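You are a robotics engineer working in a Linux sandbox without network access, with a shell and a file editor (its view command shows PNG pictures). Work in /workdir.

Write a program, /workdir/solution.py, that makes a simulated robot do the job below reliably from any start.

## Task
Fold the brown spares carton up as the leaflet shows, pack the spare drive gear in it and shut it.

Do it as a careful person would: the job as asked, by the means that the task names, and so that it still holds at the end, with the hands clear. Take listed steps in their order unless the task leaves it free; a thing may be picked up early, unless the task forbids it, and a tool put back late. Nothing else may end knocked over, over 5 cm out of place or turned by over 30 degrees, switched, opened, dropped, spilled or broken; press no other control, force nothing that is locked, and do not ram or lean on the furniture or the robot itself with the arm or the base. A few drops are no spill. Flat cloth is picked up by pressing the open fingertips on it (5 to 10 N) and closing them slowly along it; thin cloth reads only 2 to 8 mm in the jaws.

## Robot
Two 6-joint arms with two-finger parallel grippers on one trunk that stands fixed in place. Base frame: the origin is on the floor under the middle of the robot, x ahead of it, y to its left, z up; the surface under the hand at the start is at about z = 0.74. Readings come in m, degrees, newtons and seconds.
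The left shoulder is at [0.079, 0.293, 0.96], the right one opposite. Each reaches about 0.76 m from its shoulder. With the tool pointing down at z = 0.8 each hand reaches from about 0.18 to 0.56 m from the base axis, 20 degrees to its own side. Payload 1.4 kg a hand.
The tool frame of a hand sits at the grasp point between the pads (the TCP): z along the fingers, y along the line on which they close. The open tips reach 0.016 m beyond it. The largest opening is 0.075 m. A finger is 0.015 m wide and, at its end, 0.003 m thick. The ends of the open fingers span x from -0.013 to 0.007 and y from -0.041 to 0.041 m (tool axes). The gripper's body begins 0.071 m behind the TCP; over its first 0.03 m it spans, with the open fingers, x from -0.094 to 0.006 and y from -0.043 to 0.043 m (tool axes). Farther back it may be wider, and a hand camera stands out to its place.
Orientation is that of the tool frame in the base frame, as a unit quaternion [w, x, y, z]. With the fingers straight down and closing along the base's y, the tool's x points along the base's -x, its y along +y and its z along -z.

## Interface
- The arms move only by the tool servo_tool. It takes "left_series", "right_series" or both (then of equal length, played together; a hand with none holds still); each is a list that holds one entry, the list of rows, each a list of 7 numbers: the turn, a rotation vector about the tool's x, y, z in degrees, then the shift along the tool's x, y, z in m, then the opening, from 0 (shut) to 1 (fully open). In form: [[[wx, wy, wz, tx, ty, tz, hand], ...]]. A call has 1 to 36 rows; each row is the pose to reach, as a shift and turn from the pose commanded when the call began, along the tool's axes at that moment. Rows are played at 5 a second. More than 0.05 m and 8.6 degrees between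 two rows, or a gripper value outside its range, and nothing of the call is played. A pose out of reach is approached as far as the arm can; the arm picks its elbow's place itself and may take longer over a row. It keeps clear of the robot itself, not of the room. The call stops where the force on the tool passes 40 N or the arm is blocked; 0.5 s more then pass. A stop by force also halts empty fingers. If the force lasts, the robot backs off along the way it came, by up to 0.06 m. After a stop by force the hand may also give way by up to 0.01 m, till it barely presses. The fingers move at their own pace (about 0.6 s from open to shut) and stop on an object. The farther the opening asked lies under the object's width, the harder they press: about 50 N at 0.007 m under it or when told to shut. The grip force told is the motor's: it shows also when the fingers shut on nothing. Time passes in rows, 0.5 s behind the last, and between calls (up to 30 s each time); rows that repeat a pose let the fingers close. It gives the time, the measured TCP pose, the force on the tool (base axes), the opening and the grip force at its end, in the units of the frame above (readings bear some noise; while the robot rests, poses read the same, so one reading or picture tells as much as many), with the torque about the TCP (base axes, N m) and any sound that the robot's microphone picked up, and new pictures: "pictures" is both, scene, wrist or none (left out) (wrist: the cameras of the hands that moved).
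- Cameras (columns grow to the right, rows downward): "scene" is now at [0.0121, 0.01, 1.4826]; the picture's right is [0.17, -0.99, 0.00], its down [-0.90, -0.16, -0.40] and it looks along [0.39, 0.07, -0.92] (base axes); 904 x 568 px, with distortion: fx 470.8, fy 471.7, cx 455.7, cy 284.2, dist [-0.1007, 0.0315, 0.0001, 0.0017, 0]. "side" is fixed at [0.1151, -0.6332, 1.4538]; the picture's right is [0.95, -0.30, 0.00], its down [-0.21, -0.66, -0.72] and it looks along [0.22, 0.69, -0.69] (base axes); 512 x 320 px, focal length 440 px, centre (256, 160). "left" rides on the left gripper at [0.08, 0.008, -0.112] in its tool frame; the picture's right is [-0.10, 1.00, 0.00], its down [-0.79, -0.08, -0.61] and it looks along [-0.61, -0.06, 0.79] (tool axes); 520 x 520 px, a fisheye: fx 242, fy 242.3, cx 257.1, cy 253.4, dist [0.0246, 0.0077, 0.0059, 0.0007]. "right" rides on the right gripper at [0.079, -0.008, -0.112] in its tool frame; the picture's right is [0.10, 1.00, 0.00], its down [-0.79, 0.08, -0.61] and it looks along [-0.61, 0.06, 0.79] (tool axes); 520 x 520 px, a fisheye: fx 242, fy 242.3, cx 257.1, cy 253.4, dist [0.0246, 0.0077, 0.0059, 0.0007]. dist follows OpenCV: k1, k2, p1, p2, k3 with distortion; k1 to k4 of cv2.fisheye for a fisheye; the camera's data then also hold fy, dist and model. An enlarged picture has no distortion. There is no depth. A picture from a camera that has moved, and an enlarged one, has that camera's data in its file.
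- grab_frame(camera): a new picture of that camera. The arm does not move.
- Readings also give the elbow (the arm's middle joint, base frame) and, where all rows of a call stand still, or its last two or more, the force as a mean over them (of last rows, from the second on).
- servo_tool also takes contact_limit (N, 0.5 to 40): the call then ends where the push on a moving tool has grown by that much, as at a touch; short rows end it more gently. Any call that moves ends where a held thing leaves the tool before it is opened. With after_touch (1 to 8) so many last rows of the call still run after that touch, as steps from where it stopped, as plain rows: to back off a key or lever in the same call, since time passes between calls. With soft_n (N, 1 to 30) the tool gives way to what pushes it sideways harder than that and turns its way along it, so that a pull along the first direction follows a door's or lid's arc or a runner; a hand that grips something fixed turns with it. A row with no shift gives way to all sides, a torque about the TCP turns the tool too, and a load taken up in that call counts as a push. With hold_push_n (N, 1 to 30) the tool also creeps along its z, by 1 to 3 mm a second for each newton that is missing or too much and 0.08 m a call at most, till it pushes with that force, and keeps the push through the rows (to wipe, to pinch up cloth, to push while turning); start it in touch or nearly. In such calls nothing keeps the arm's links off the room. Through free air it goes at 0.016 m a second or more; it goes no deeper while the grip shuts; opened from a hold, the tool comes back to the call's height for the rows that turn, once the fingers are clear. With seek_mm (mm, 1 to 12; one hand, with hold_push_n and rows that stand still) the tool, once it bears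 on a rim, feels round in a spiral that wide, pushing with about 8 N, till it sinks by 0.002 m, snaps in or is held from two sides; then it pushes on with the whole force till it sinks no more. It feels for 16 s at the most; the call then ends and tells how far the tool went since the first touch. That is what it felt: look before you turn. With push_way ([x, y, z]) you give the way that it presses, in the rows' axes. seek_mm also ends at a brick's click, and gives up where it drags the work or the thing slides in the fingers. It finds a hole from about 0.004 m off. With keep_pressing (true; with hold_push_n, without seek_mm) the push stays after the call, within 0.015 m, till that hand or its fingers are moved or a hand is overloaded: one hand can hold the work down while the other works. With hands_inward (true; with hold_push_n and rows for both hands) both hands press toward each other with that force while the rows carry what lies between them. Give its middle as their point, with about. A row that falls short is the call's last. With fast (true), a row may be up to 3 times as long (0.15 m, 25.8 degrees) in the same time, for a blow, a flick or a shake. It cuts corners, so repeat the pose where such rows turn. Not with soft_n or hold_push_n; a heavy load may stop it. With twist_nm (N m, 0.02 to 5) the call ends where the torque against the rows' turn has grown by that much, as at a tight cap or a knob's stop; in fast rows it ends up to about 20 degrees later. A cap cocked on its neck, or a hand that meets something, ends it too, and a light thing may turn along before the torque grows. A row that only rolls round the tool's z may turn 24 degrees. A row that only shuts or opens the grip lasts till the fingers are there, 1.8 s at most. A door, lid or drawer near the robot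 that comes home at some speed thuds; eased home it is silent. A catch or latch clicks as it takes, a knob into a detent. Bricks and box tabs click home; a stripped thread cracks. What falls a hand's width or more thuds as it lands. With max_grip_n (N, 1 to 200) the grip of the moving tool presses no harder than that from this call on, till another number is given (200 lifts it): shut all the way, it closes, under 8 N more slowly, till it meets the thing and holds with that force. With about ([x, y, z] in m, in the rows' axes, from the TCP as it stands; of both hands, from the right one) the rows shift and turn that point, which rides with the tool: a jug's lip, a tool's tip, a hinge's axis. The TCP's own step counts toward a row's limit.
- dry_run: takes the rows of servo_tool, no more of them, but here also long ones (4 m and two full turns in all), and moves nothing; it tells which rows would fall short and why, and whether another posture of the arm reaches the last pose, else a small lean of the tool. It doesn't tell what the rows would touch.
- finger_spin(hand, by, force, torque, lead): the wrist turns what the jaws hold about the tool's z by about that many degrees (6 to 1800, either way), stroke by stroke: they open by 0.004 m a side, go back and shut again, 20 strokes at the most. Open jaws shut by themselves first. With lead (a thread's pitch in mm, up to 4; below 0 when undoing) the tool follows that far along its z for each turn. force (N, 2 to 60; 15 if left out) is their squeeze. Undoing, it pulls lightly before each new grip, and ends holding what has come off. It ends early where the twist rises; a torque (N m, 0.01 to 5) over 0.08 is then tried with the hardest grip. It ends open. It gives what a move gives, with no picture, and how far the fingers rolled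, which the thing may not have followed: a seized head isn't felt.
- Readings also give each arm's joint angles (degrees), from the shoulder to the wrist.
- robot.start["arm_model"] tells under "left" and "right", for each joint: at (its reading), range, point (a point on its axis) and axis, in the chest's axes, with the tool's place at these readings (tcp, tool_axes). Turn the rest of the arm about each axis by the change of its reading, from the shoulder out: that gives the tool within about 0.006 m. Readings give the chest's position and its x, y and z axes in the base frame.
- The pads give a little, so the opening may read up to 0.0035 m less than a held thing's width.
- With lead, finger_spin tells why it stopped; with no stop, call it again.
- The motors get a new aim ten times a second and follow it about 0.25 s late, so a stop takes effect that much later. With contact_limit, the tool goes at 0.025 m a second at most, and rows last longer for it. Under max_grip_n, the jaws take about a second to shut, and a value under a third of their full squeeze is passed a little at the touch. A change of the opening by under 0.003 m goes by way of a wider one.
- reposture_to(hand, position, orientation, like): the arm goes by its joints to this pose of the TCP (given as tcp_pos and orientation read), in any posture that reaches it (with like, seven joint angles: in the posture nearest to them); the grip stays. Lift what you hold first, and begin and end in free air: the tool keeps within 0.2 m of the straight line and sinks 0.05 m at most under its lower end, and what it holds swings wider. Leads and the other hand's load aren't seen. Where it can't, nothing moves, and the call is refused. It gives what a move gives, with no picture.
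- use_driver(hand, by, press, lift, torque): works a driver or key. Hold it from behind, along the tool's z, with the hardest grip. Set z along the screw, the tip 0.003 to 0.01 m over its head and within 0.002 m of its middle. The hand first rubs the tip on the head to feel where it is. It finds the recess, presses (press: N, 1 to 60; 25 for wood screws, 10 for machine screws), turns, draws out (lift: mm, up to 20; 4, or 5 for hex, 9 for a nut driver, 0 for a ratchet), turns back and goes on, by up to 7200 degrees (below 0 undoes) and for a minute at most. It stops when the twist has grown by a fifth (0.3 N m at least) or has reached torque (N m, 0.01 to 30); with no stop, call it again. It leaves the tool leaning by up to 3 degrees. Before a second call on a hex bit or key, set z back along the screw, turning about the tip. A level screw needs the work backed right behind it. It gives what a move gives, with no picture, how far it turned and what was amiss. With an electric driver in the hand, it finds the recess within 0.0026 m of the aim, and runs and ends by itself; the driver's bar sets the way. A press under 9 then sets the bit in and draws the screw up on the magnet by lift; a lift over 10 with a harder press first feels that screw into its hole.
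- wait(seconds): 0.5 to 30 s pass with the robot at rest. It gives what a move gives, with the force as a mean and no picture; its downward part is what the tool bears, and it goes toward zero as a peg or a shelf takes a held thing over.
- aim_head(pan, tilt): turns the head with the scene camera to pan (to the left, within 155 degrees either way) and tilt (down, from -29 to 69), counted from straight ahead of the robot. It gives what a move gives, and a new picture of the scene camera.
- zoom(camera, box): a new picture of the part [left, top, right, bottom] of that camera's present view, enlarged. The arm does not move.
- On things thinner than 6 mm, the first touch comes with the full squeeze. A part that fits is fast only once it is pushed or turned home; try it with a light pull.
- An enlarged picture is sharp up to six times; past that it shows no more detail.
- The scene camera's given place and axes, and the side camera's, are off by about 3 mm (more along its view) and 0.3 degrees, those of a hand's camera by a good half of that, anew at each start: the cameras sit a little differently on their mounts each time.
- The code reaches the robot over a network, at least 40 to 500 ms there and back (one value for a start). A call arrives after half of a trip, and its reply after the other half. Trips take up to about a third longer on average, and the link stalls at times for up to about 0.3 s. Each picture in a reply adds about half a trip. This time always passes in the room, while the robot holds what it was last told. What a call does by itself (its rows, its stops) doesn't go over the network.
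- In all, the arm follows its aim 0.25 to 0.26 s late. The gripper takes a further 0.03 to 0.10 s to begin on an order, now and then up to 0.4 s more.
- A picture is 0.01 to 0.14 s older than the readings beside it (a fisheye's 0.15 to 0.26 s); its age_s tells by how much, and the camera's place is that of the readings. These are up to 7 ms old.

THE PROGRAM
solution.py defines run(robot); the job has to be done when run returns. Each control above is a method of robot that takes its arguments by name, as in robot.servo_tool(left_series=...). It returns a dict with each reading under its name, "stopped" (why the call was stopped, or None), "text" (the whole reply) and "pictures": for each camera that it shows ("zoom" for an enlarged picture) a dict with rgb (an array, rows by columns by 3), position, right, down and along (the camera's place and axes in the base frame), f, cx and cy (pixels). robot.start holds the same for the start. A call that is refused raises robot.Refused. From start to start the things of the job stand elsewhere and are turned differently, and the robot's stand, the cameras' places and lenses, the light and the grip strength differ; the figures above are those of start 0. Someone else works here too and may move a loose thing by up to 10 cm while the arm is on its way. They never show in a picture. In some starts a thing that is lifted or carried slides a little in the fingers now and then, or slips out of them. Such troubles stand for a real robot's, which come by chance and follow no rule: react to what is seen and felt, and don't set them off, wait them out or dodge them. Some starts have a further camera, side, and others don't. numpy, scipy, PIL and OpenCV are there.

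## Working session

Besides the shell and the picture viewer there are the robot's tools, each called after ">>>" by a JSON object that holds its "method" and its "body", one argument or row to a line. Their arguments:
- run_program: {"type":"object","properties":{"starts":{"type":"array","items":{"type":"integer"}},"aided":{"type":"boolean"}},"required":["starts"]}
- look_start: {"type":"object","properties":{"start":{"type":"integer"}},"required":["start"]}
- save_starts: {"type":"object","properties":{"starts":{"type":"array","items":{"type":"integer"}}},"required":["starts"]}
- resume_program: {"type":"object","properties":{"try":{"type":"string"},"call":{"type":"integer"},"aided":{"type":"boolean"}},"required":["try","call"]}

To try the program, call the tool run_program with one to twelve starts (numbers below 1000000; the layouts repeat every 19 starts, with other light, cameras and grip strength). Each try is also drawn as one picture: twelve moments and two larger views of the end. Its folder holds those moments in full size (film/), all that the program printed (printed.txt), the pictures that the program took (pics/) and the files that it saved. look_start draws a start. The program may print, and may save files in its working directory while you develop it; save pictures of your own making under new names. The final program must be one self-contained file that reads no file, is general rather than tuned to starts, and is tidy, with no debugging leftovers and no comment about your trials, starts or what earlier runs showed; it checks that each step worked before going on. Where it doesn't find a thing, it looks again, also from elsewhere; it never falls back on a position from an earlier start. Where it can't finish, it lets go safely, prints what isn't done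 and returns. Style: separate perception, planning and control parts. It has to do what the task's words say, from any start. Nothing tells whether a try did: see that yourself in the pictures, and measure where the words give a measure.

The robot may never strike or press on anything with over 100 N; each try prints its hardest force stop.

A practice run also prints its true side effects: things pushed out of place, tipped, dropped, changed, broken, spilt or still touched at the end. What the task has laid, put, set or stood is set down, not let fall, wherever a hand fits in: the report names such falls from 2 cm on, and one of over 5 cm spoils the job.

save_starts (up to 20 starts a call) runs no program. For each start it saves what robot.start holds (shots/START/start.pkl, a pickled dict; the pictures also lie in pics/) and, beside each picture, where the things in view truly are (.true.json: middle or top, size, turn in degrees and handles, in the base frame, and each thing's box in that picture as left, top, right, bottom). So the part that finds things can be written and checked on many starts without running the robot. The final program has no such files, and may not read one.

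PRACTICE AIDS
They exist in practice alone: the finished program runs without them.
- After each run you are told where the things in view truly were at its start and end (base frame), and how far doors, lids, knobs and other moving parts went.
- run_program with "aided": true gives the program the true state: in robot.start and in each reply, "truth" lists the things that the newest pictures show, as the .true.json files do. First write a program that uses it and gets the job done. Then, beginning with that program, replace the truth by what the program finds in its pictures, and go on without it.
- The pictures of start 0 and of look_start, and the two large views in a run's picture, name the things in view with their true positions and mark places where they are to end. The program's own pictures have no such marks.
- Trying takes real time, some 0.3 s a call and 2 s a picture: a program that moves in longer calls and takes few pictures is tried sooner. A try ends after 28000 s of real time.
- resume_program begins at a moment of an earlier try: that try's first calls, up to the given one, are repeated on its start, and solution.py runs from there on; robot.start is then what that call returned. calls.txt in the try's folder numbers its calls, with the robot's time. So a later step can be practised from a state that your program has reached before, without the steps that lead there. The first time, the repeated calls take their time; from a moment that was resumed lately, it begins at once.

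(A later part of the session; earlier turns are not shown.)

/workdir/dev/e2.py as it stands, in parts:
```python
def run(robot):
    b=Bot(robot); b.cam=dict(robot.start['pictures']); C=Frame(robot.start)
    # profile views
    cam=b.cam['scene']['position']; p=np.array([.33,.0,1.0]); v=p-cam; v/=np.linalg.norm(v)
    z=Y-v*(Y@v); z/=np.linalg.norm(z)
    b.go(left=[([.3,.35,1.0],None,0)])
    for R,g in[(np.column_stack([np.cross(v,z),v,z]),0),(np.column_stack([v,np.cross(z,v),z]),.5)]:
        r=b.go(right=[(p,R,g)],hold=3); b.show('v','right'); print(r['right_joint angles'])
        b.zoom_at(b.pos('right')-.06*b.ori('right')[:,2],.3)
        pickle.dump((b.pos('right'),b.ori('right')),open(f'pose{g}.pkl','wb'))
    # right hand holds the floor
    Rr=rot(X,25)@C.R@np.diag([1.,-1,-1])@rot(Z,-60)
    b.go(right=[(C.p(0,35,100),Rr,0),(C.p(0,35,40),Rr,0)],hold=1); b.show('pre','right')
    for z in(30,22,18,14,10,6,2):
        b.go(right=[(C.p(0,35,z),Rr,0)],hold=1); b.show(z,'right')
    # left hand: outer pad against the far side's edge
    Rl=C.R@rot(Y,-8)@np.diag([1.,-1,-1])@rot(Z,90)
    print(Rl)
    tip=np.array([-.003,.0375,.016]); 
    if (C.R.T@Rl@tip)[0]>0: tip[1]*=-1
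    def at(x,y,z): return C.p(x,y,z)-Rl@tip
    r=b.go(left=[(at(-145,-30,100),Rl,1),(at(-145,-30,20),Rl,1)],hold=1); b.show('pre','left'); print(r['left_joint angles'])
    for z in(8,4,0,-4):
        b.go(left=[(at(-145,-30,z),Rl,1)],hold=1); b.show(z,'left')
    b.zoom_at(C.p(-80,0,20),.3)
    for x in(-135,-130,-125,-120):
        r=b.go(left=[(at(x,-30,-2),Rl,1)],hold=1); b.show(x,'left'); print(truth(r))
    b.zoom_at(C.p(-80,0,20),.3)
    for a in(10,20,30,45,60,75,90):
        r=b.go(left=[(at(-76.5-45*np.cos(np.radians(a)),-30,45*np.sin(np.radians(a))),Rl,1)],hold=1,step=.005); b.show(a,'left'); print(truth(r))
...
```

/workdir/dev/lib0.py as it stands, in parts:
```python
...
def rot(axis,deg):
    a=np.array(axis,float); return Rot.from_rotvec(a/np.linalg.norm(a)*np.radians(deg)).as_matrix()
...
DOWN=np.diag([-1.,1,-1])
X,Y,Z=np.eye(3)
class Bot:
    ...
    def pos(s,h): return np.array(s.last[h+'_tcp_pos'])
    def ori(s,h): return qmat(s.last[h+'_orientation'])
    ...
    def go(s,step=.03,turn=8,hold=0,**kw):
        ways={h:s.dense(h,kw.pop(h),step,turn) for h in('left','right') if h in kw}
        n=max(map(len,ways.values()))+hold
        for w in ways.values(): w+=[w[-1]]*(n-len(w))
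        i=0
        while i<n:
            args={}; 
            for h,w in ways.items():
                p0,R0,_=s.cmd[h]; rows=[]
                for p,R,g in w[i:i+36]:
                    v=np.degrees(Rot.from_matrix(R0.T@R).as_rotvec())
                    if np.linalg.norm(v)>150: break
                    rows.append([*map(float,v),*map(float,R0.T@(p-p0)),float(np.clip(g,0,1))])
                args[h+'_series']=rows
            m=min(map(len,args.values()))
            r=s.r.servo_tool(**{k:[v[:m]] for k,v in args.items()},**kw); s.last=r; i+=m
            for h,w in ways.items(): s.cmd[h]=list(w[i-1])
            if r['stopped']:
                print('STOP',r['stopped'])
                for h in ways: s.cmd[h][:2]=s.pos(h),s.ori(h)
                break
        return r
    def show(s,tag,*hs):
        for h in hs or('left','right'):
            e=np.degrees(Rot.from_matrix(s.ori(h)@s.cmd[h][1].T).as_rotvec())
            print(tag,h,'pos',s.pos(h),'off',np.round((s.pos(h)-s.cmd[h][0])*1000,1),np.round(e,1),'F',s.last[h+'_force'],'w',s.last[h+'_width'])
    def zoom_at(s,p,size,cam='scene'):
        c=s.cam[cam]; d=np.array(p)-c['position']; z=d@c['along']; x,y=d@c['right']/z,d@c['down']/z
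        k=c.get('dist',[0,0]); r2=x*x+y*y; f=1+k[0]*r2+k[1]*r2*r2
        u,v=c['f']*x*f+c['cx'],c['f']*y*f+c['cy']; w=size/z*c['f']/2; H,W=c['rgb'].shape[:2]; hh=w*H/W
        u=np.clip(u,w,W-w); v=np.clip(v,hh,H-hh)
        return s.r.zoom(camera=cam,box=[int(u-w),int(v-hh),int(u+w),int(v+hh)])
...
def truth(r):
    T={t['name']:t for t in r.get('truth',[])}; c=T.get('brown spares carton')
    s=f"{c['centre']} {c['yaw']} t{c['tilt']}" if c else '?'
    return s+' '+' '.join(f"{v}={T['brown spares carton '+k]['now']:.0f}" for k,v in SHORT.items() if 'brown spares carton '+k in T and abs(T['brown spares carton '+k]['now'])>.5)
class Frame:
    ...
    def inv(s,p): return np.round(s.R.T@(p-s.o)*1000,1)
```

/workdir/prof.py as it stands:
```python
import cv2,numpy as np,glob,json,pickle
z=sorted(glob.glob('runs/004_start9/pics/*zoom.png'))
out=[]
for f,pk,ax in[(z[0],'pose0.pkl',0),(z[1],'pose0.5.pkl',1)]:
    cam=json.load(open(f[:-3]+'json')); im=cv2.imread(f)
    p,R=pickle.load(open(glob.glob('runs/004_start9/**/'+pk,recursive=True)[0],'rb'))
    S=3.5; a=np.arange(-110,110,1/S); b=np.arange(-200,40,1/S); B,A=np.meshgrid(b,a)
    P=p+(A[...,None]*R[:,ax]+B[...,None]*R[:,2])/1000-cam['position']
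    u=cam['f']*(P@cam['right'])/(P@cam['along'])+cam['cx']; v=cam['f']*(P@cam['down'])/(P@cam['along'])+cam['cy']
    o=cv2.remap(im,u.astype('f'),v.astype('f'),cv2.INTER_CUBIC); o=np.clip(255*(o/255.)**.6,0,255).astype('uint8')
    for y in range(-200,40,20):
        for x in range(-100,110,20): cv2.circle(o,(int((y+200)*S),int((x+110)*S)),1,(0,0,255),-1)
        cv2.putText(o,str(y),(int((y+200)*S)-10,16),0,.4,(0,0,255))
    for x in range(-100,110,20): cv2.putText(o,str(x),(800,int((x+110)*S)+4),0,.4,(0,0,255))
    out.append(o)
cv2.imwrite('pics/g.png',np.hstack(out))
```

View /workdir/pics/g.png

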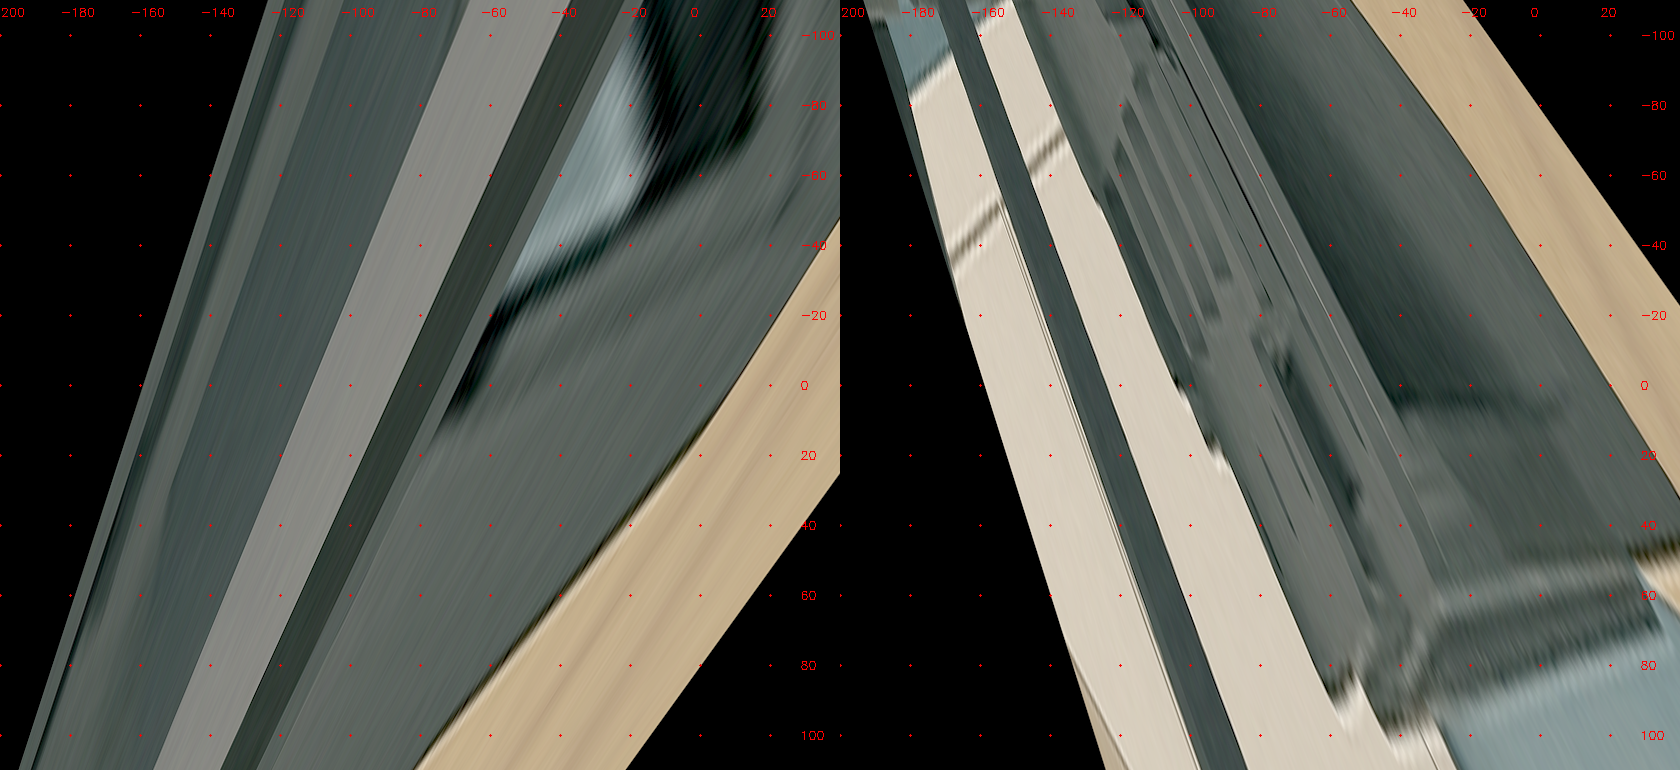

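View /workdir/runs/004_start9/film.png

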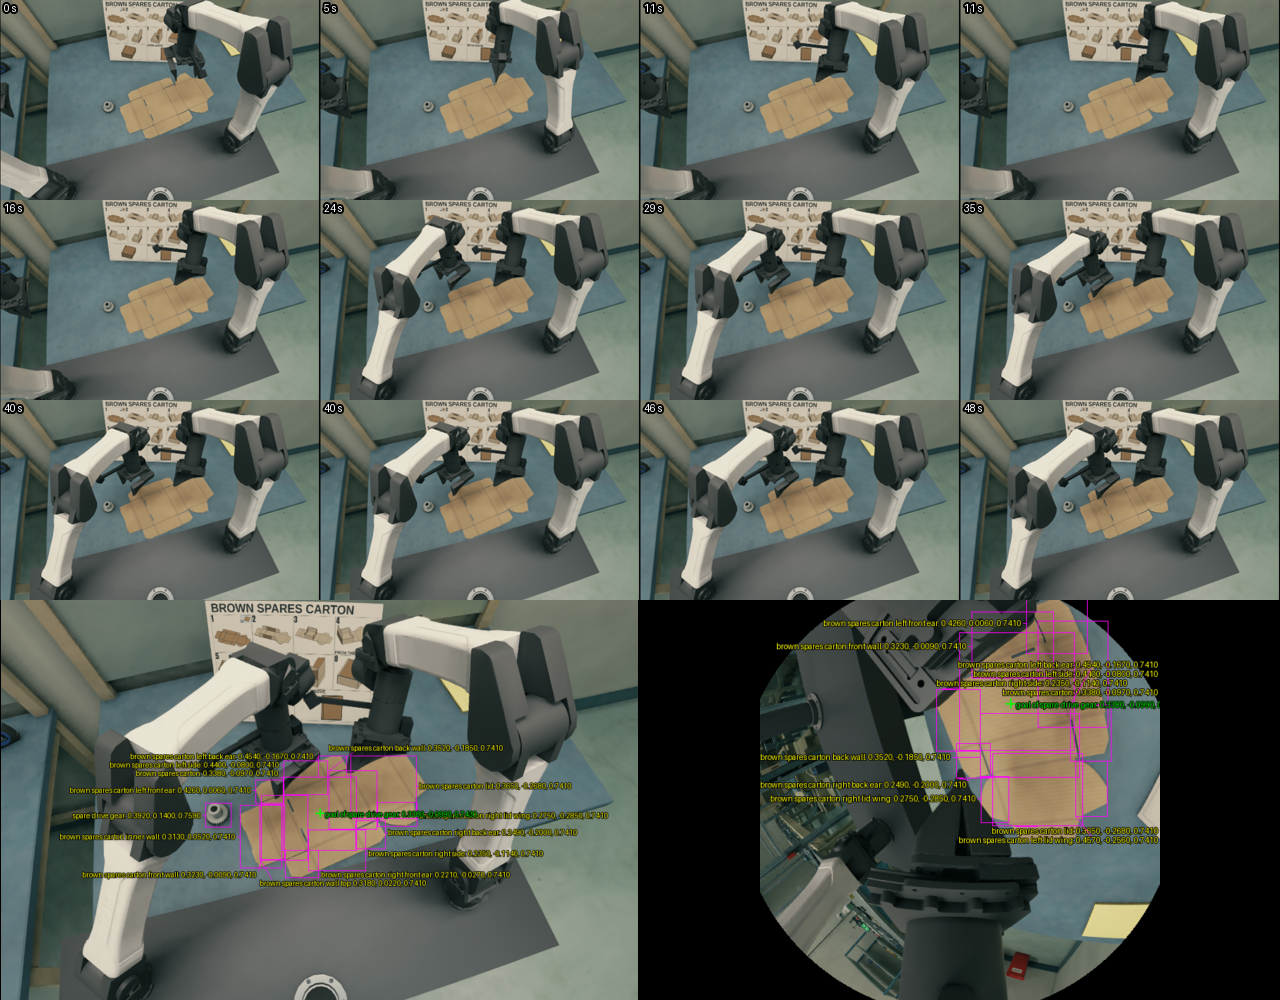

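```bash
cd /workdir; cat >> dev/lib0.py <<'E'
def rv(a,t):
    K=np.array([[0,-a[2],a[1]],[a[2],0,-a[0]],[-a[1],a[0],0]]); return np.eye(3)+np.sin(t)*K+(1-np.cos(t))*K@K
class Kin:
    def __init__(s,start,h):
        m=start['arm_model'][h]; k=[0,1,3,4,5,6]; s.k=k; o=np.array(start['chest position']); A=np.array(start['chest axes']).T
        s.at=np.array(m['at'])[k]; s.lim=np.array(m['range'])[k]; s.pt=np.array(m['point'])[k]@A.T+o
        s.ax=np.array(m['axis'])[k]@A.T; s.ax/=np.linalg.norm(s.ax,axis=1)[:,None]
        s.p0=A@m['tcp']+o; s.R0=Rot.from_matrix(A@np.array(m['tool_axes']).T).as_matrix()
    def chain(s,q):
        R=np.eye(3); t=np.zeros(3); P=[]; A=[]
        for a,p,d in zip(s.ax,s.pt,np.radians(q-s.at)):
            P.append(R@p+t); A.append(R@a); Q=rv(a,d); t=t+R@(p-Q@p); R=R@Q
        return R@s.p0+t,R@s.R0,np.array(P),np.array(A)
    def fk(s,q): return s.chain(q)[:2]
    def ik(s,p,R,q=None):
        q=(s.at if q is None else q).copy()
        for i in range(60):
            p1,R1,P,A=s.chain(q); e=np.r_[p-p1,.2*Rot.from_matrix(R@R1.T).as_rotvec()]
            if np.linalg.norm(e)<2e-5: break
            J=np.vstack([np.cross(A,p1-P).T,.2*A.T]); d=np.degrees(J.T@np.linalg.solve(J@J.T+1e-5*np.eye(6),e))
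            q=q+d*min(1,20/np.abs(d).max())
        else: return None
        q[5]=(q[5]+180)%360-180
        return q
    def margin(s,q): return -99 if q is None else float(np.minimum(q-s.lim[:,0],s.lim[:,1]-q).min())
def _q(s,h): return np.array(s.last[h+'_joint angles'])[[0,1,3,4,5,6]]
def _swing(s,h,p,R,g=None,**kw):
    K=Kin(s.r.start,h); q0=K.ik(*s.cmd[h][:2],s.q(h)); q1=K.ik(np.array(p),R,q0)
    if K.margin(q1)<1: q1=K.ik(np.array(p),R)
    assert K.margin(q1)>1,(h,q1)
    n=int(np.abs(q1-q0).max()/5)+1
    return s.go(**{h:[(*K.fk(q0+(q1-q0)*i/n),g) for i in range(1,n+1)]},step=.045,turn=8.4,**kw)
Bot.q=_q; Bot.swing=_swing
E
python3 - <<'E'
import re
s=open('/workdir/dev/lib0.py').read()
s=s.replace("""            if r['stopped']:
                print('STOP',r['stopped'])""","""            extra=[l for l in r['text'].split('\\n') if not l.startswith(('left_','right_','clock','chest','head pan')) and 'joints allow' not in l and l.strip()]
            if extra: print('NOTE',extra)
            if r['stopped'] or 'short' in r['text']:
                print('STOP',r['stopped'])""")
s=s.replace("        n=max(map(len,ways.values()))+hold\n","""        for h,w in ways.items():
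            K=Kin(s.r.start,h); q=s.q(h)
            for p,R,g in w:
                q=K.ik(p,R,q); assert K.margin(q)>0,('limit',h,q,p)
        n=max(map(len,ways.values()))+hold
""")
open('/workdir/dev/lib0.py','w').write(s)
s=open('/workdir/dev/e2.py').read()
s=s.replace("b.go(left=[([.3,.35,1.0],None,0)])","")
s=s.replace("r=b.go(right=[(p,R,g)],hold=3)","r=b.swing('right',p,R,g,hold=3)")
s=s.replace("np.column_stack([np.cross(v,z),v,z]),0)","np.column_stack([np.cross(-v,z),-v,z]),0)")
s=s.replace("b.go(right=[(C.p(0,35,100),Rr,0),(C.p(0,35,40),Rr,0)],hold=1)","b.swing('right',C.p(0,35,100),Rr,0); b.go(right=[(C.p(0,35,40),Rr,0)],hold=1)")
s=s.replace("r=b.go(left=[(at(-145,-30,100),Rl,1),(at(-145,-30,20),Rl,1)],hold=1)","b.swing('left',at(-145,-30,100),Rl,1); r=b.go(left=[(at(-145,-30,20),Rl,1)],hold=1)")
s=s.replace("Rr=rot(X,25)@C.R@np.diag([1.,-1,-1])@rot(Z,-60)","Rr=rot(X,30)@C.R@np.diag([1.,-1,-1])@rot(Z,90)")
s=s.replace("Rl=C.R@rot(Y,-8)@np.diag([1.,-1,-1])@rot(Z,90)","Rl=rot(X,-15)@C.R@rot(Y,-8)@np.diag([1.,-1,-1])@rot(Z,90)").replace("    print(Rl)\n","")
open('/workdir/dev/e2.py','w').write(s)
E
cat > dev/chk.py <<'E'
import sys,pickle,json
exec(open('/workdir/dev/lib0.py').read())
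st=pickle.load(open('/workdir/shots/9/start.pkl','rb')); st['truth']=json.load(open('/workdir/shots/9/pics/000_scene.true.json'))['things']
C=Frame(st); KL,KR=Kin(st,'left'),Kin(st,'right')
cam=st['pictures']['scene']['position']; p=np.array([.33,.0,1.0]); v=p-cam; v/=np.linalg.norm(v)
z=Y-v*(Y@v); z/=np.linalg.norm(z)
for s in(1,-1):
  for R in[np.column_stack([np.cross(s*v,z),s*v,z]),np.column_stack([s*v,np.cross(z,s*v),z])]: print(KR.ik(p,R))
for a in(90,-90):
  Rr=rot(X,30)@C.R@np.diag([1.,-1,-1])@rot(Z,a); print(a,Rr[:,0],KR.ik(C.p(0,35,100),Rr))
  Rl=rot(X,-15)@C.R@rot(Y,-8)@np.diag([1.,-1,-1])@rot(Z,a); print(a,Rl[:,0],Rl[:,2],KL.ik(C.p(-107,-30,100),Rl),KL.ik(C.p(-107,-30,20),Rl))
E
python3 dev/chk.py
```

```text
[ 29.5407  37.8925 115.6291 113.5912 -28.664   59.4929]
[ 28.0218   5.7471 148.1887 -66.9774  27.154  -30.3339]
[ 23.3532  18.4507 135.9776 -68.0554  22.4927  60.3108]
[ 24.4577  30.5942 140.3579 -84.4188  23.5957 150.1366]
90 [-0.1564  0.8554  0.4938] [  9.3104  18.7462 128.609   27.3057  60.4372  91.7188]
90 [-0.1564  0.954  -0.2556] [-0.1375 -0.2773 -0.9509] None [ 40.2694  78.0715  28.2741  69.1807  72.512  -41.0859]
-90 [ 0.1564 -0.8554 -0.4938] [ 23.9333  12.2872 125.2123  29.3155  62.8071 -71.8661]
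-90 [ 0.1564 -0.954   0.2556] [-0.1375 -0.2773 -0.9509] [ 33.5992  51.6589  66.5435  59.4524  72.1158 131.9245] [ 33.5992  59.1387  71.6337  46.8824  72.1158 131.9245]
```

```bash
cd /workdir; python3 - <<'E'
s=open('/workdir/dev/e2.py').read()
s=s.replace("p=np.array([.33,.0,1.0])","p=np.array([.36,.0,1.0])")
s=s.replace("    for R,g in[","    b.swing('left',[.3,.4,.95],DOWN,0)\n    for R,g in[")
s=s.replace("rot(X,30)@C.R@np.diag([1.,-1,-1])@rot(Z,90)","rot(X,35)@C.R@np.diag([1.,-1,-1])@rot(Z,-90)")
s=s.replace("rot(X,35)@C.R@np.diag([1.,-1,-1])@rot(Z,-90)","rot(X,35)@C.R@np.diag([1.,-1,-1])@rot(Z,90)")
open('/workdir/dev/e2.py','w').write(s)
E
cat dev/lib0.py dev/e2.py > solution.py
```

```text
(no output)
```

>>> {"method": "run_program", "body": {
  "starts": [13],
  "aided": true
}}

```text
start 13: the program ran to its end; ended at 64 s after 36 calls; force stops 1, the hardest at 43 N; side effects: spares carton lid is still touched; picture: runs/005_start13/film.png
truly, at the start (base frame, m): brown spares carton middle [0.319, -0.048, 0.741], turned -177.0 degrees; spare drive gear middle [0.301, 0.349, 0.759], turned 88.0 degrees; brown spares carton inside top [0.319, -0.05, 0.743], turned -177.0 degrees; brown spares carton right side middle [0.215, -0.054, 0.741], turned to -0.0 degrees (shut 90.0, open 0.0); brown spares carton back wall middle [0.323, -0.137, 0.741], turned to -0.0 degrees (shut 90.0, open 0.0); brown spares carton right back ear middle [0.22, -0.141, 0.741], turned to 0.0 degrees (shut 90.0, open 0.0); brown spares carton front wall middle [0.314, 0.041, 0.741], turned to -0.0 degrees (shut 90.0, open 0.0); brown spares carton right front ear middle [0.211, 0.034, 0.741], turned to -0.0 degrees (shut 90.0, open 0.0);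 brown spares carton wall top middle [0.313, 0.072, 0.741], turned to -0.0 degrees (shut 90.0, open 0.0); brown spares carton inner wall middle [0.311, 0.102, 0.741], turned to -0.0 degrees (shut 90.0, open 0.0); brown spares carton left side middle [0.423, -0.043, 0.741], turned to -0.0 degrees (shut 90.0, open 0.0); brown spares carton lid middle [0.328, -0.221, 0.741], turned to -0.0 degrees (shut 90.0, open 0.0); brown spares carton left back ear middle [0.427, -0.13, 0.741], turned to 0.0 degrees (shut 90.0, open 0.0); brown spares carton right lid wing middle [0.236, -0.229, 0.741], turned to 0.0 degrees (shut 90.0, open 0.0); brown spares carton left front ear middle [0.418, 0.045, 0.741], turned to -0.0 degrees (shut 90.0, open 0.0); brown spares carton left lid wing middle [0.42, -0.219, 0.741], turned to 0.0 degrees (shut 90.0, open 0.0)
truly, at the end (base frame, m): brown spares carton middle [0.319, -0.039, 0.742], turned -177.0 degrees; spare drive gear middle [0.301, 0.349, 0.759], turned 88.0 degrees; brown spares carton inside top [0.319, -0.041, 0.743], turned -177.0 degrees; brown spares carton back wall middle [0.323, -0.129, 0.741], turned to -0.1 degrees (shut 90.0, open 0.0); brown spares carton front wall middle [0.314, 0.05, 0.742], turned to 0.0 degrees (shut 90.0, open 0.0); brown spares carton left front ear middle [0.418, 0.053, 0.742], turned to 0.0 degrees (shut 90.0, open 0.0); brown spares carton left side middle [0.423, -0.034, 0.742], turned to 0.1 degrees (shut 90.0, open 0.0); brown spares carton wall top middle [0.312, 0.081, 0.742], turned to -0.0 degrees (shut 90.0, open 0.0); brown spares carton left back ear middle [0.427, -0.121, 0.742], turned to 0.1 degrees (shut 90.0, open 0.0); brown spares carton right side middle [0.215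, -0.045, 0.742], turned to 0.1 degrees (shut 90.0, open 0.0); brown spares carton right back ear middle [0.219, -0.132, 0.742], turned to 0.1 degrees (shut 90.0, open 0.0); brown spares carton inner wall middle [0.311, 0.111, 0.742], turned to -0.0 degrees (shut 90.0, open 0.0); brown spares carton lid middle [0.328, -0.212, 0.741], turned to 0.1 degrees (shut 90.0, open 0.0); brown spares carton right front ear middle [0.21, 0.043, 0.742], turned to 0.0 degrees (shut 90.0, open 0.0); brown spares carton left lid wing middle [0.42, -0.21, 0.742], turned to 0.3 degrees (shut 90.0, open 0.0); brown spares carton right lid wing middle [0.236, -0.22, 0.742], turned to 0.4 degrees (shut 90.0, open 0.0)
truly, parts that move: brown spares carton right side turns from 90 (shut) to 0 (open) degrees: -0 at the start, -0 to 0.1 on the way, 0.1 at the end; brown spares carton back wall turns from 90 (shut) to 0 (open) degrees: -0 at the start, -0.1 to 0.1 on the way, -0.1 at the end; brown spares carton right back ear turns from 90 (shut) to 0 (open) degrees: 0 at the start, 0 to 0.1 on the way, 0.1 at the end; brown spares carton front wall turns from 90 (shut) to 0 (open) degrees: -0 at the start, -0 to -0 on the way, 0 at the end; brown spares carton right front ear turns from 90 (shut) to 0 (open) degrees: -0 at the start, -0 to -0 on the way, 0 at the end; brown spares carton wall top turns from 90 (shut) to 0 (open) degrees: -0 at the start, -0 to -0 on the way, -0 at the end; brown spares carton inner wall turns from 90 (shut) to 0 (open) degrees: -0 at the start, -0 to -0 on the way, -0 at the end; brown spares carton left side turns from 90 (shut) to 0 (open) degrees: -0 at the start, -0 to 0.1 on the way, 0.1 at the end
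at 43 N']
4 left pos [ 0.4236 -0.0005  0.7656] off [-3.6  3.4  1.6] [0.8 0.2 0.2] F [1.9, -2.5, 8.1] w 0.0747
NOTE ['stops so far: 1, the hardest at 43 N']
0 left pos [ 0.4237 -0.0007  0.7643] off [-3.5  3.2  4.3] [0.9 0.3 0.3] F [-3.8, 2.7, 11.7] w 0.0747
NOTE ['stops so far: 1, the hardest at 43 N']
-4 left pos [ 0.4236 -0.0007  0.7637] off [-3.6  3.2  7.7] [1.1 0.5 0.4] F [-0.4, -0.6, 16.1] w 0.0745
NOTE ['stops so far: 1, the hardest at 43 N']
-135 left pos [ 0.4207 -0.0027  0.7633] off [3.5 1.7 5.3] [ 0.6 -0.8  0.2] F [3.9, -1.8, 15.6] w 0.0747
[0.319, -0.04, 0.742] -177.0 t0 
NOTE ['stops so far: 1, the hardest at 43 N']
-130 left pos [ 0.4195 -0.0029  0.763 ] off [7.3 1.8 5. ] [ 0.7 -1.9  0.2] F [2.8, -1.8, 13.6] w 0.0749
[0.319, -0.04, 0.742] -177.0 t0 
NOTE ['stops so far: 1, the hardest at 43 N']
-125 left pos [ 0.4186 -0.0028  0.7623] off [11.4  2.1  4.3] [ 0.7 -2.5  0.2] F [3.6, -0.1, 12.9] w 0.0749
[0.319, -0.04, 0.742] -177.0 t0 
NOTE ['stops so far: 1, the hardest at 43 N']
-120 left pos [ 0.4173 -0.0031  0.7623] off [15.1  2.1  4.3] [ 0.8 -3.5  0. ] F [4.5, -0.1, 14.4] w 0.075
[0.319, -0.04, 0.742] -177.0 t0 
NOTE ['stops so far: 1, the hardest at 43 N']
10 left pos [ 0.4124 -0.0035  0.7652] off [ 9.3  1.6 -2.7] [ 0.6 -2.3 -0.2] F [5.2, -1.4, -0.2] w 0.075
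[0.319, -0.039, 0.742] -177.0 t0 
NOTE ['stops so far: 1, the hardest at 43 N']
20 left pos [ 0.4027 -0.0026  0.7708] off [ 1.7  2.6 -4.6] [ 0.9 -0.3 -0.1] F [0.4, 0.5, -1.6] w 0.0749
[0.319, -0.039, 0.742] -177.0 t0 
NOTE ['stops so far: 1, the hardest at 43 N']
30 left pos [ 0.3971 -0.003   0.7776] off [-0.6  2.4 -4.9] [0.7 0.1 0. ] F [3.0, -1.6, -1.0] w 0.0749
[0.319, -0.039, 0.742] -177.0 t0 
[0.319, -0.039, 0.742] -177.0 t0 
NOTE ['stops so far: 1, the hardest at 43 N']
45 left pos [ 0.3901 -0.0037  0.7875] off [-0.5  2.1 -4.4] [ 0.6  0.  -0.1] F [2.4, -2.5, -0.2] w 0.0749
[0.319, -0.039, 0.742] -177.0 t0 
NOTE ['stops so far: 1, the hardest at 43 N']
60 left pos [ 0.3803 -0.0023  0.7944] off [-1.   4.  -4.6] [ 0.5  0.1 -0.1] F [3.2, -2.0, -0.7] w 0.0749
[0.319, -0.039, 0.742] -177.0 t0 
NOTE ['stops so far: 1, the hardest at 43 N']
75 left pos [ 0.3692 -0.0029  0.7989] off [-1.2  3.9 -4.6] [ 0.6  0.2 -0.1] F [3.1, -1.9, 0.4] w 0.0749
[0.319, -0.039, 0.742] -177.0 t0 
NOTE ['stops so far: 1, the hardest at 43 N']
90 left pos [ 0.3564 -0.0039  0.7999] off [-2.4  3.6 -5.1] [ 0.6  0.2 -0.1] F [2.8, -1.3, -0.9] w 0.0749
[0.319, -0.039, 0.742] -177.0 t0 
[0.319, -0.039, 0.742] -177.0 t0
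```

```bash
cd /workdir; grep -v "stops so far" runs/005_start13/printed.txt | head -22 | cut -c1-250; sed -i 's/004_start9/005_start13/g' prof.py; python3 prof.py; cat > mont.py <<'E'
import sys,cv2,glob,numpy as np
# mont.py run pattern cols width [from to step]
run=sorted(glob.glob(f'/workdir/runs/{sys.argv[1]}*'))[0]; fs=sorted(glob.glob(f'{run}/pics/*{sys.argv[2]}*.png')) if sys.argv[2]!='film' else sorted(glob.glob(run+'/film/*.png'))
cols,W=int(sys.argv[3]),int(sys.argv[4])
if len(sys.argv)>5:
    a=sys.argv[5]
    fs=[fs[int(i)] for i in a.split(',')] if ',' in a else eval(f'fs[{a}]')
ims=[]
for f in fs:
    im=cv2.imread(f); im=cv2.resize(im,(W,int(W*im.shape[0]/im.shape[1])),interpolation=cv2.INTER_AREA); im=np.clip(255*(im/255.)**.8,0,255).astype('uint8')
    cv2.putText(im,f.split('/')[-1][:-4],(4,16),0,.5,(0,0,255),1); ims.append(im)
H=max(i.shape[0] for i in ims); ims=[np.pad(i,((0,H-i.shape[0]),(0,0),(0,0))) for i in ims]
while len(ims)%cols: ims.append(ims[0]*0)
cv2.imwrite('/workdir/pics/m.png',np.vstack([np.hstack(ims[i:i+cols]) for i in range(0,len(ims),cols)]))
E
python3 mont.py 005 zoom 2 600 2:
```

```text
v right pos [ 0.3602 -0.0006  1.0001] off [ 0.2 -0.6  0.1] [-0.1  0.3 -0. ] F [1.4, -0.3, 0.5] w 0.0
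[21.8, 18.3, 0.0, 129.4, -53.6, 23.0, 50.8]
v right pos [ 0.3591 -0.      0.9999] off [-0.9  0.  -0.1] [-0.2 -0.   0.1] F [0.0, -0.1, 0.3] w 0.038
[26.6, 6.2, 0.0, 142.0, -54.4, 27.8, -39.0]
pre right pos [ 0.3209 -0.0829  0.7802] off [0.1 0.1 0.2] [-0.   0.  -0.1] F [-1.4, -0.1, 0.7] w 0.0
30 right pos [ 0.3197 -0.0828  0.7708] off [-1.1  0.2  0.8] [-0.1  0.1  0. ] F [-0.1, -0.5, 1.3] w 0.0
22 right pos [ 0.3193 -0.0818  0.7625] off [-1.5  1.2  0.5] [-0.   0.2  0. ] F [-1.6, -1.0, 0.9] w 0.0
18 right pos [ 0.3201 -0.0803  0.7619] off [-0.7  2.7  3.9] [1.1 0.2 0.3] F [-1.9, -1.6, 5.6] w 0.0
14 right pos [ 0.3201 -0.0785  0.7611] off [-0.7  4.5  7.1] [2.2 0.1 0.3] F [-1.8, -3.0, 8.2] w 0.0
10 right pos [ 0.3205 -0.0764  0.7605] off [-0.3  6.6 10.5] [3.2 0.3 0.5] F [-1.9, -2.9, 10.2] w 0.0
6 right pos [ 0.32   -0.0761  0.7592] off [-0.8  6.9 13.2] [3.4 0.6 0.5] F [-3.2, -8.2, 30.1] w 0.0
STOP stopped in row 2 (right hand): the force on the tool passed its limit at 43 N (the readings are from after the stop); the commanded pose is now the measured one
2 right pos [ 0.3202 -0.0744  0.7627] off [0. 0. 0.] [0. 0. 0.] F [-0.9, -3.5, 18.4] w 0.0
pre left pos [ 0.4245 -0.0018  0.7781] off [-2.7  2.1 -1.9] [0.6 0.1 0.2] F [-0.6, -0.3, 1.2] w 0.0749
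[37.8, 59.8, 0.0, 60.2, 57.3, 73.4, -49.6]
8 left pos [ 0.4238 -0.0006  0.7661] off [-3.4  3.3 -1.9] [0.8 0.2 0.2] F [1.3, -1.1, 4.7] w 0.0749
4 left pos [ 0.4236 -0.0005  0.7656] off [-3.6  3.4  1.6] [0.8 0.2 0.2] F [1.9, -2.5, 8.1] w 0.0747
0 left pos [ 0.4237 -0.0007  0.7643] off [-3.5  3.2  4.3] [0.9 0.3 0.3] F [-3.8, 2.7, 11.7] w 0.0747
-4 left pos [ 0.4236 -0.0007  0.7637] off [-3.6  3.2  7.7] [1.1 0.5 0.4] F [-0.4, -0.6, 16.1] w 0.0745
-135 left pos [ 0.4207 -0.0027  0.7633] off [3.5 1.7 5.3] [ 0.6 -0.8  0.2] F [3.9, -1.8, 15.6] w 0.0747
[0.319, -0.04, 0.742] -177.0 t0 
-130 left pos [ 0.4195 -0.0029  0.763 ] off [7.3 1.8 5. ] [ 0.7 -1.9  0.2] F [2.8, -1.8, 13.6] w 0.0749
```

View /workdir/pics/g.png

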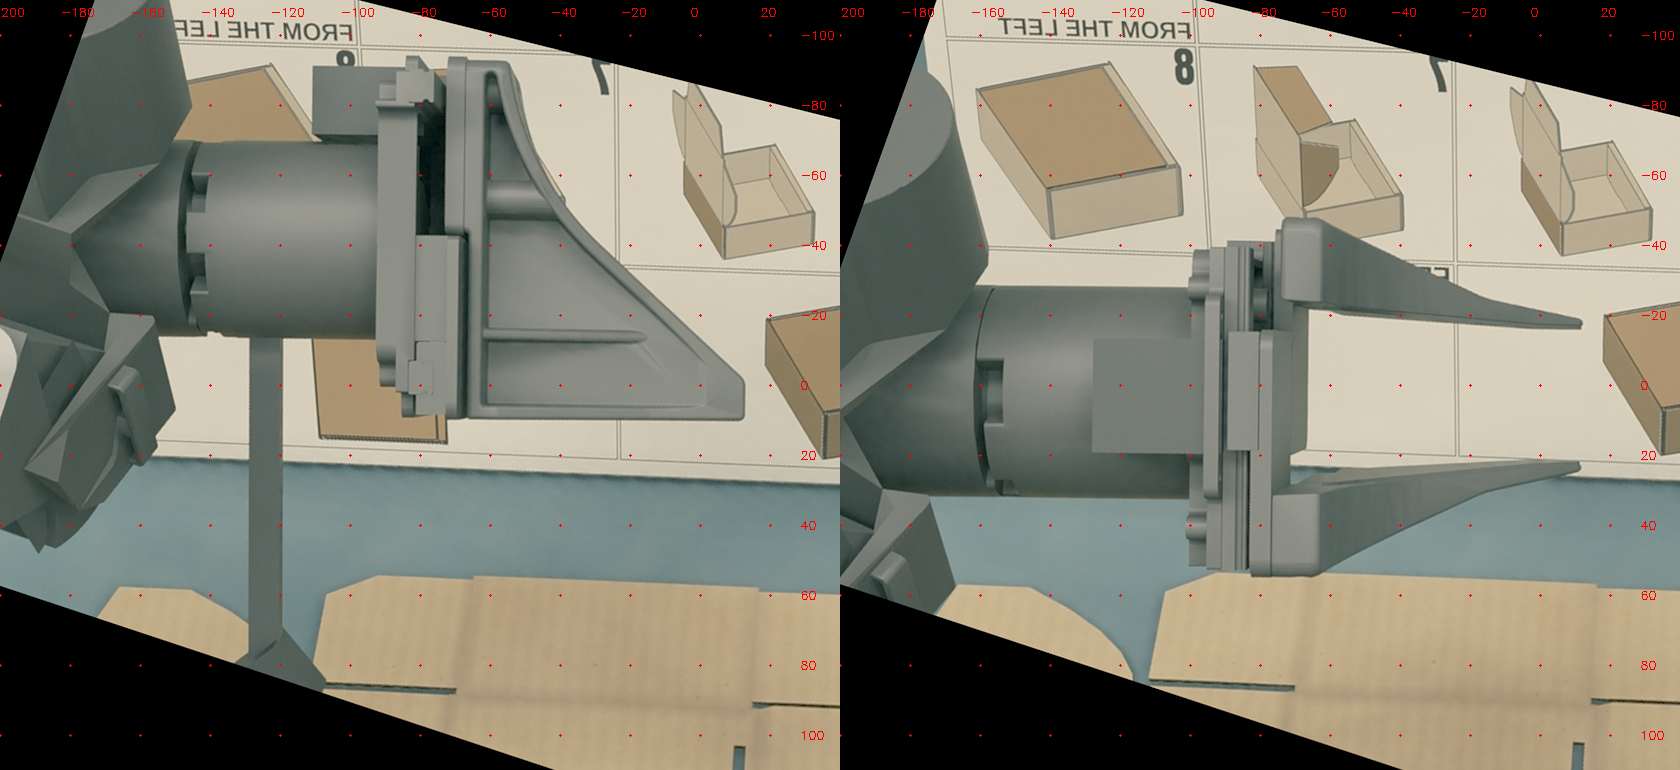

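View /workdir/pics/m.png

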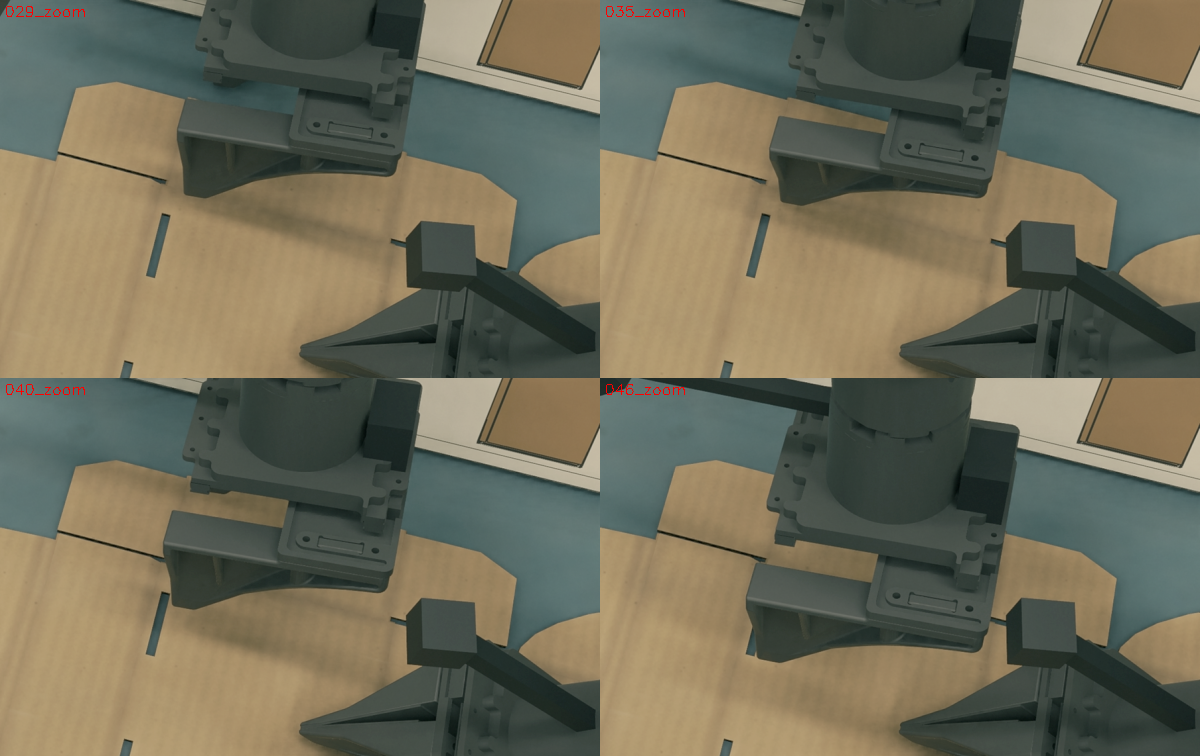

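```bash
cd /workdir; sed -i "s/l.startswith(('left_'/l.startswith(('stops so','left_'/" dev/lib0.py; cat >> dev/lib0.py <<'E'
FLIP=np.diag([1.,-1,-1])
def _dq(s,h):
    K=Kin(s.r.start,h); q=K.ik(s.pos(h),s.ori(h),s.q(h)); qc=K.ik(*s.cmd[h][:2],q); p,R,P,A=K.chain(q)
    tau=np.cross(A,p-P)@np.array(s.last[h+'_force'])+A@np.array(s.last[h+'_ft_torque'])
    return f'dq {np.round(q-qc,1)} tau {np.round(tau,2)}'
Bot.dq=_dq
E
cat > dev/e3.py <<'E'
def run(robot):
    b=Bot(robot); b.cam=dict(robot.start['pictures']); C=Frame(robot.start)
    b.swing('left',[.3,.3,.93],DOWN,0)
    Rr=rot(X,30)@C.R@FLIP@rot(Z,-90)
    b.swing('right',C.p(0,45,100),Rr,0); b.go(right=[(C.p(0,45,35),Rr,0)],hold=1)
    b.go(right=[(C.p(0,45,0),Rr,0)],step=.002,contact_limit=4); b.show('touch','right'); print(C.inv(b.pos('right')))
    for i in range(3):
        b.go(right=[(b.cmd['right'][0]-.004*b.ori('right')[:,2]*-1,None,0)],hold=1); b.show('press','right'); print(b.dq('right'))
    Rl=rot(X,-15)@C.R@rot(Y,-12)@FLIP@rot(Z,90)
    tip=np.array([.005,.0375,.016]); 
    if (C.R.T@Rl@tip)[0]>0: tip[1]*=-1
    def at(x,y,z): return C.p(x,y,z)-Rl@tip
    def now(): return C.inv(b.pos('left')+b.ori('left')@tip)
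    def say(tag): print(tag,now(),b.last['left_force'],b.dq('left'),truth(b.last))
    b.swing('left',at(-145,-30,100),Rl,1); b.go(left=[(at(-145,-30,20),Rl,1)],hold=1); say('pre')
    b.go(left=[(at(-145,-30,-15),Rl,1)],step=.002,contact_limit=3); say('touch'); z0=now()[2]
    for x in(-135,-125,-115,-105):
        b.go(left=[(at(x,-30,z0),Rl,1)],hold=1,step=.004); say(x)
    b.zoom_at(C.p(-80,0,20),.3); robot.zoom(camera='left',box=[130,130,390,330])
    for a in(5,10,20,30,45,60,75,90):
        r=b.go(left=[(at(-76.5-55*np.cos(np.radians(a))+25,-30,z0+55*np.sin(np.radians(a))),Rl,1)],hold=1,step=.004); say(a)
        if a in(30,90): print(truth(b.zoom_at(C.p(-80,0,20),.3))); robot.zoom(camera='left',box=[130,130,390,330])
E
cat dev/lib0.py dev/e3.py > solution.py
```

```text
(no output)
```

>>> {"method": "run_program", "body": {
  "starts": [13],
  "aided": true
}}

```text
start 13: the program ran to its end; ended at 40 s after 28 calls; force stops 0; side effects: spares carton is still touched; picture: runs/006_start13/film.png
truly, at the start (base frame, m): brown spares carton middle [0.319, -0.048, 0.741], turned -177.0 degrees; spare drive gear middle [0.301, 0.349, 0.759], turned 88.0 degrees; brown spares carton inside top [0.319, -0.05, 0.743], turned -177.0 degrees; brown spares carton right side middle [0.215, -0.054, 0.741], turned to -0.0 degrees (shut 90.0, open 0.0); brown spares carton back wall middle [0.323, -0.137, 0.741], turned to -0.0 degrees (shut 90.0, open 0.0); brown spares carton right back ear middle [0.22, -0.141, 0.741], turned to 0.0 degrees (shut 90.0, open 0.0); brown spares carton front wall middle [0.314, 0.041, 0.741], turned to -0.0 degrees (shut 90.0, open 0.0); brown spares carton right front ear middle [0.211, 0.034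, 0.741], turned to -0.0 degrees (shut 90.0, open 0.0); brown spares carton wall top middle [0.313, 0.072, 0.741], turned to -0.0 degrees (shut 90.0, open 0.0); brown spares carton inner wall middle [0.311, 0.102, 0.741], turned to -0.0 degrees (shut 90.0, open 0.0); brown spares carton left side middle [0.423, -0.043, 0.741], turned to -0.0 degrees (shut 90.0, open 0.0); brown spares carton lid middle [0.328, -0.221, 0.741], turned to -0.0 degrees (shut 90.0, open 0.0); brown spares carton left back ear middle [0.427, -0.13, 0.741], turned to 0.0 degrees (shut 90.0, open 0.0); brown spares carton right lid wing middle [0.236, -0.229, 0.741], turned to 0.0 degrees (shut 90.0, open 0.0); brown spares carton left front ear middle [0.418, 0.045, 0.741], turned to -0.0 degrees (shut 90.0, open 0.0); brown spares carton left lid wing middle [0.42, -0.219, 0.741], turned to 0.0 degrees (shut 90.0, open 0.0)
truly, at the end (base frame, m): brown spares carton middle [0.319, -0.047, 0.741], turned -177.0 degrees; spare drive gear middle [0.301, 0.349, 0.759], turned 88.0 degrees; brown spares carton inside top [0.319, -0.049, 0.743], turned -177.0 degrees; brown spares carton back wall middle [0.324, -0.136, 0.741], turned to 0.0 degrees (shut 90.0, open 0.0); brown spares carton left front ear middle [0.419, 0.046, 0.742], turned to -0.0 degrees (shut 90.0, open 0.0); brown spares carton left side middle [0.423, -0.042, 0.742], turned to 0.1 degrees (shut 90.0, open 0.0); brown spares carton left back ear middle [0.428, -0.129, 0.742], turned to 0.1 degrees (shut 90.0, open 0.0); brown spares carton right back ear middle [0.22, -0.14, 0.742], turned to 0.1 degrees (shut 90.0, open 0.0); brown spares carton right side middle [0.215, -0.053, 0.742], turned to 0.1 degrees (shut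 90.0, open 0.0); brown spares carton lid middle [0.328, -0.22, 0.742], turned to -0.0 degrees (shut 90.0, open 0.0); brown spares carton front wall middle [0.315, 0.042, 0.742], turned to -0.0 degrees (shut 90.0, open 0.0); carton leaflet middle [0.597, -0.036, 0.873], turned -87.0 degrees; brown spares carton left lid wing middle [0.42, -0.218, 0.742], turned to -0.0 degrees (shut 90.0, open 0.0); brown spares carton right lid wing middle [0.236, -0.228, 0.742], turned to -0.0 degrees (shut 90.0, open 0.0); brown spares carton wall top middle [0.313, 0.073, 0.742], turned to -0.0 degrees (shut 90.0, open 0.0); brown spares carton right front ear middle [0.211, 0.035, 0.742], turned to -0.0 degrees (shut 90.0, open 0.0)
truly, parts that move: brown spares carton right side turns from 90 (shut) to 0 (open) degrees: -0 at the start, -0 to 0.1 on the way, 0.1 at the end; brown spares carton back wall turns from 90 (shut) to 0 (open) degrees: -0 at the start, -0 to 0.2 on the way, 0 at the end; brown spares carton right back ear turns from 90 (shut) to 0 (open) degrees: 0 at the start, 0 to 0.1 on the way, 0.1 at the end; brown spares carton front wall turns from 90 (shut) to 0 (open) degrees: -0 at the start, -0 to -0 on the way, -0 at the end; brown spares carton right front ear turns from 90 (shut) to 0 (open) degrees: -0 at the start, -0 to -0 on the way, -0 at the end; brown spares carton wall top turns from 90 (shut) to 0 (open) degrees: -0 at the start, -0 to -0 on the way, -0 at the end; brown spares carton inner wall turns from 90 (shut) to 0 (open) degrees: -0 at the start, -0 to -0 on the way, -0 at the end; brown spares carton left side turns from 90 (shut) to 0 (open) degrees: -0 at the start, -0 to 0.1 on the way, 0.1 at the end
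 0.741] -177.0 t0 
NOTE ['left hand out of reach, approached as far as the arm can: row 1 (row 1: the arm would meet the other arm; short by 0.003 m and 0.0 degrees)']
STOP None
5 [-159.5  -39.1   65.5] [-3.9, 2.2, -0.6] dq [0. 0. 0. 0. 0. 0.] tau [ 0.35  0.84  1.24  1.05 -0.07  0.14] [0.319, -0.047, 0.741] -177.0 t0 
NOTE ['left hand out of reach, approached as far as the arm can: row 1 (row 1: the arm would meet the other arm; short by 0.004 m and 0.0 degrees)']
STOP None
10 [-159.5  -39.1   65.5] [-3.0, 1.7, -0.8] dq [0. 0. 0. 0. 0. 0.] tau [ 0.26  0.82  1.04  0.81 -0.02  0.12] [0.319, -0.047, 0.741] -177.0 t0 
NOTE ['left hand out of reach, approached as far as the arm can: row 1 (row 1: the arm would meet the other arm; short by 0.005 m and 0.0 degrees)']
STOP None
20 [-159.5  -39.1   65.4] [-3.0, 2.5, -0.1] dq [0. 0. 0. 0. 0. 0.] tau [-0.06  0.55  0.99  0.93  0.03  0.13] [0.319, -0.047, 0.741] -177.0 t0 
NOTE ['left hand out of reach, approached as far as the arm can: row 1 (row 1: the arm would meet the other arm; short by 0.003 m and 0.0 degrees)']
STOP None
30 [-159.5  -39.1   65.4] [-2.2, 1.9, 0.9] dq [0. 0. 0. 0. 0. 0.] tau [-0.09 -0.08  0.48  0.68  0.03  0.11] [0.319, -0.047, 0.741] -177.0 t0 
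[0.319, -0.047, 0.741] -177.0 t0 
NOTE ['left hand out of reach, approached as far as the arm can: row 1 (row 1: the arm would meet the other arm; short by 0.004 m and 0.0 degrees)']
STOP None
45 [-159.5  -39.1   65.4] [-1.8, 2.6, 0.7] dq [0. 0. 0. 0. 0. 0.] tau [-0.45  0.01  0.53  0.69  0.17  0.06] [0.319, -0.047, 0.741] -177.0 t0 
NOTE ['left hand out of reach, approached as far as the arm can: row 2 (row 2: the arm would meet the other arm; short by 0.007 m and 0.0 degrees)']
STOP None
60 [-158.   -40.2   63.3] [4.1, -2.5, -0.7] dq [0. 0. 0. 0. 0. 0.] tau [-0.34 -0.29 -1.03 -1.16  0.08 -0.12] [0.319, -0.047, 0.741] -177.0 t0 
NOTE ['left hand out of reach, approached as far as the arm can: row 1 (row 1: the arm would meet the other arm; short by 0.004 m and 0.0 degrees)']
STOP None
75 [-158.   -40.2   63.3] [3.8, -2.5, -0.4] dq [0. 0. 0. 0. 0. 0.] tau [-0.2  -0.44 -1.08 -1.13  0.07 -0.17] [0.319, -0.047, 0.741] -177.0 t0 
NOTE ['left hand out of reach, approached as far as the arm can: row 1 (row 1: the arm would meet the other arm; short by 0.003 m and 0.0 degrees)']
STOP None
90 [-158.   -40.2   63.3] [3.3, -1.8, -0.3] dq [0. 0. 0. 0. 0. 0.] tau [-0.31 -0.34 -0.86 -0.89  0.06 -0.13] [0.319, -0.047, 0.741] -177.0 t0 
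[0.319, -0.047, 0.741] -177.0 t0
```

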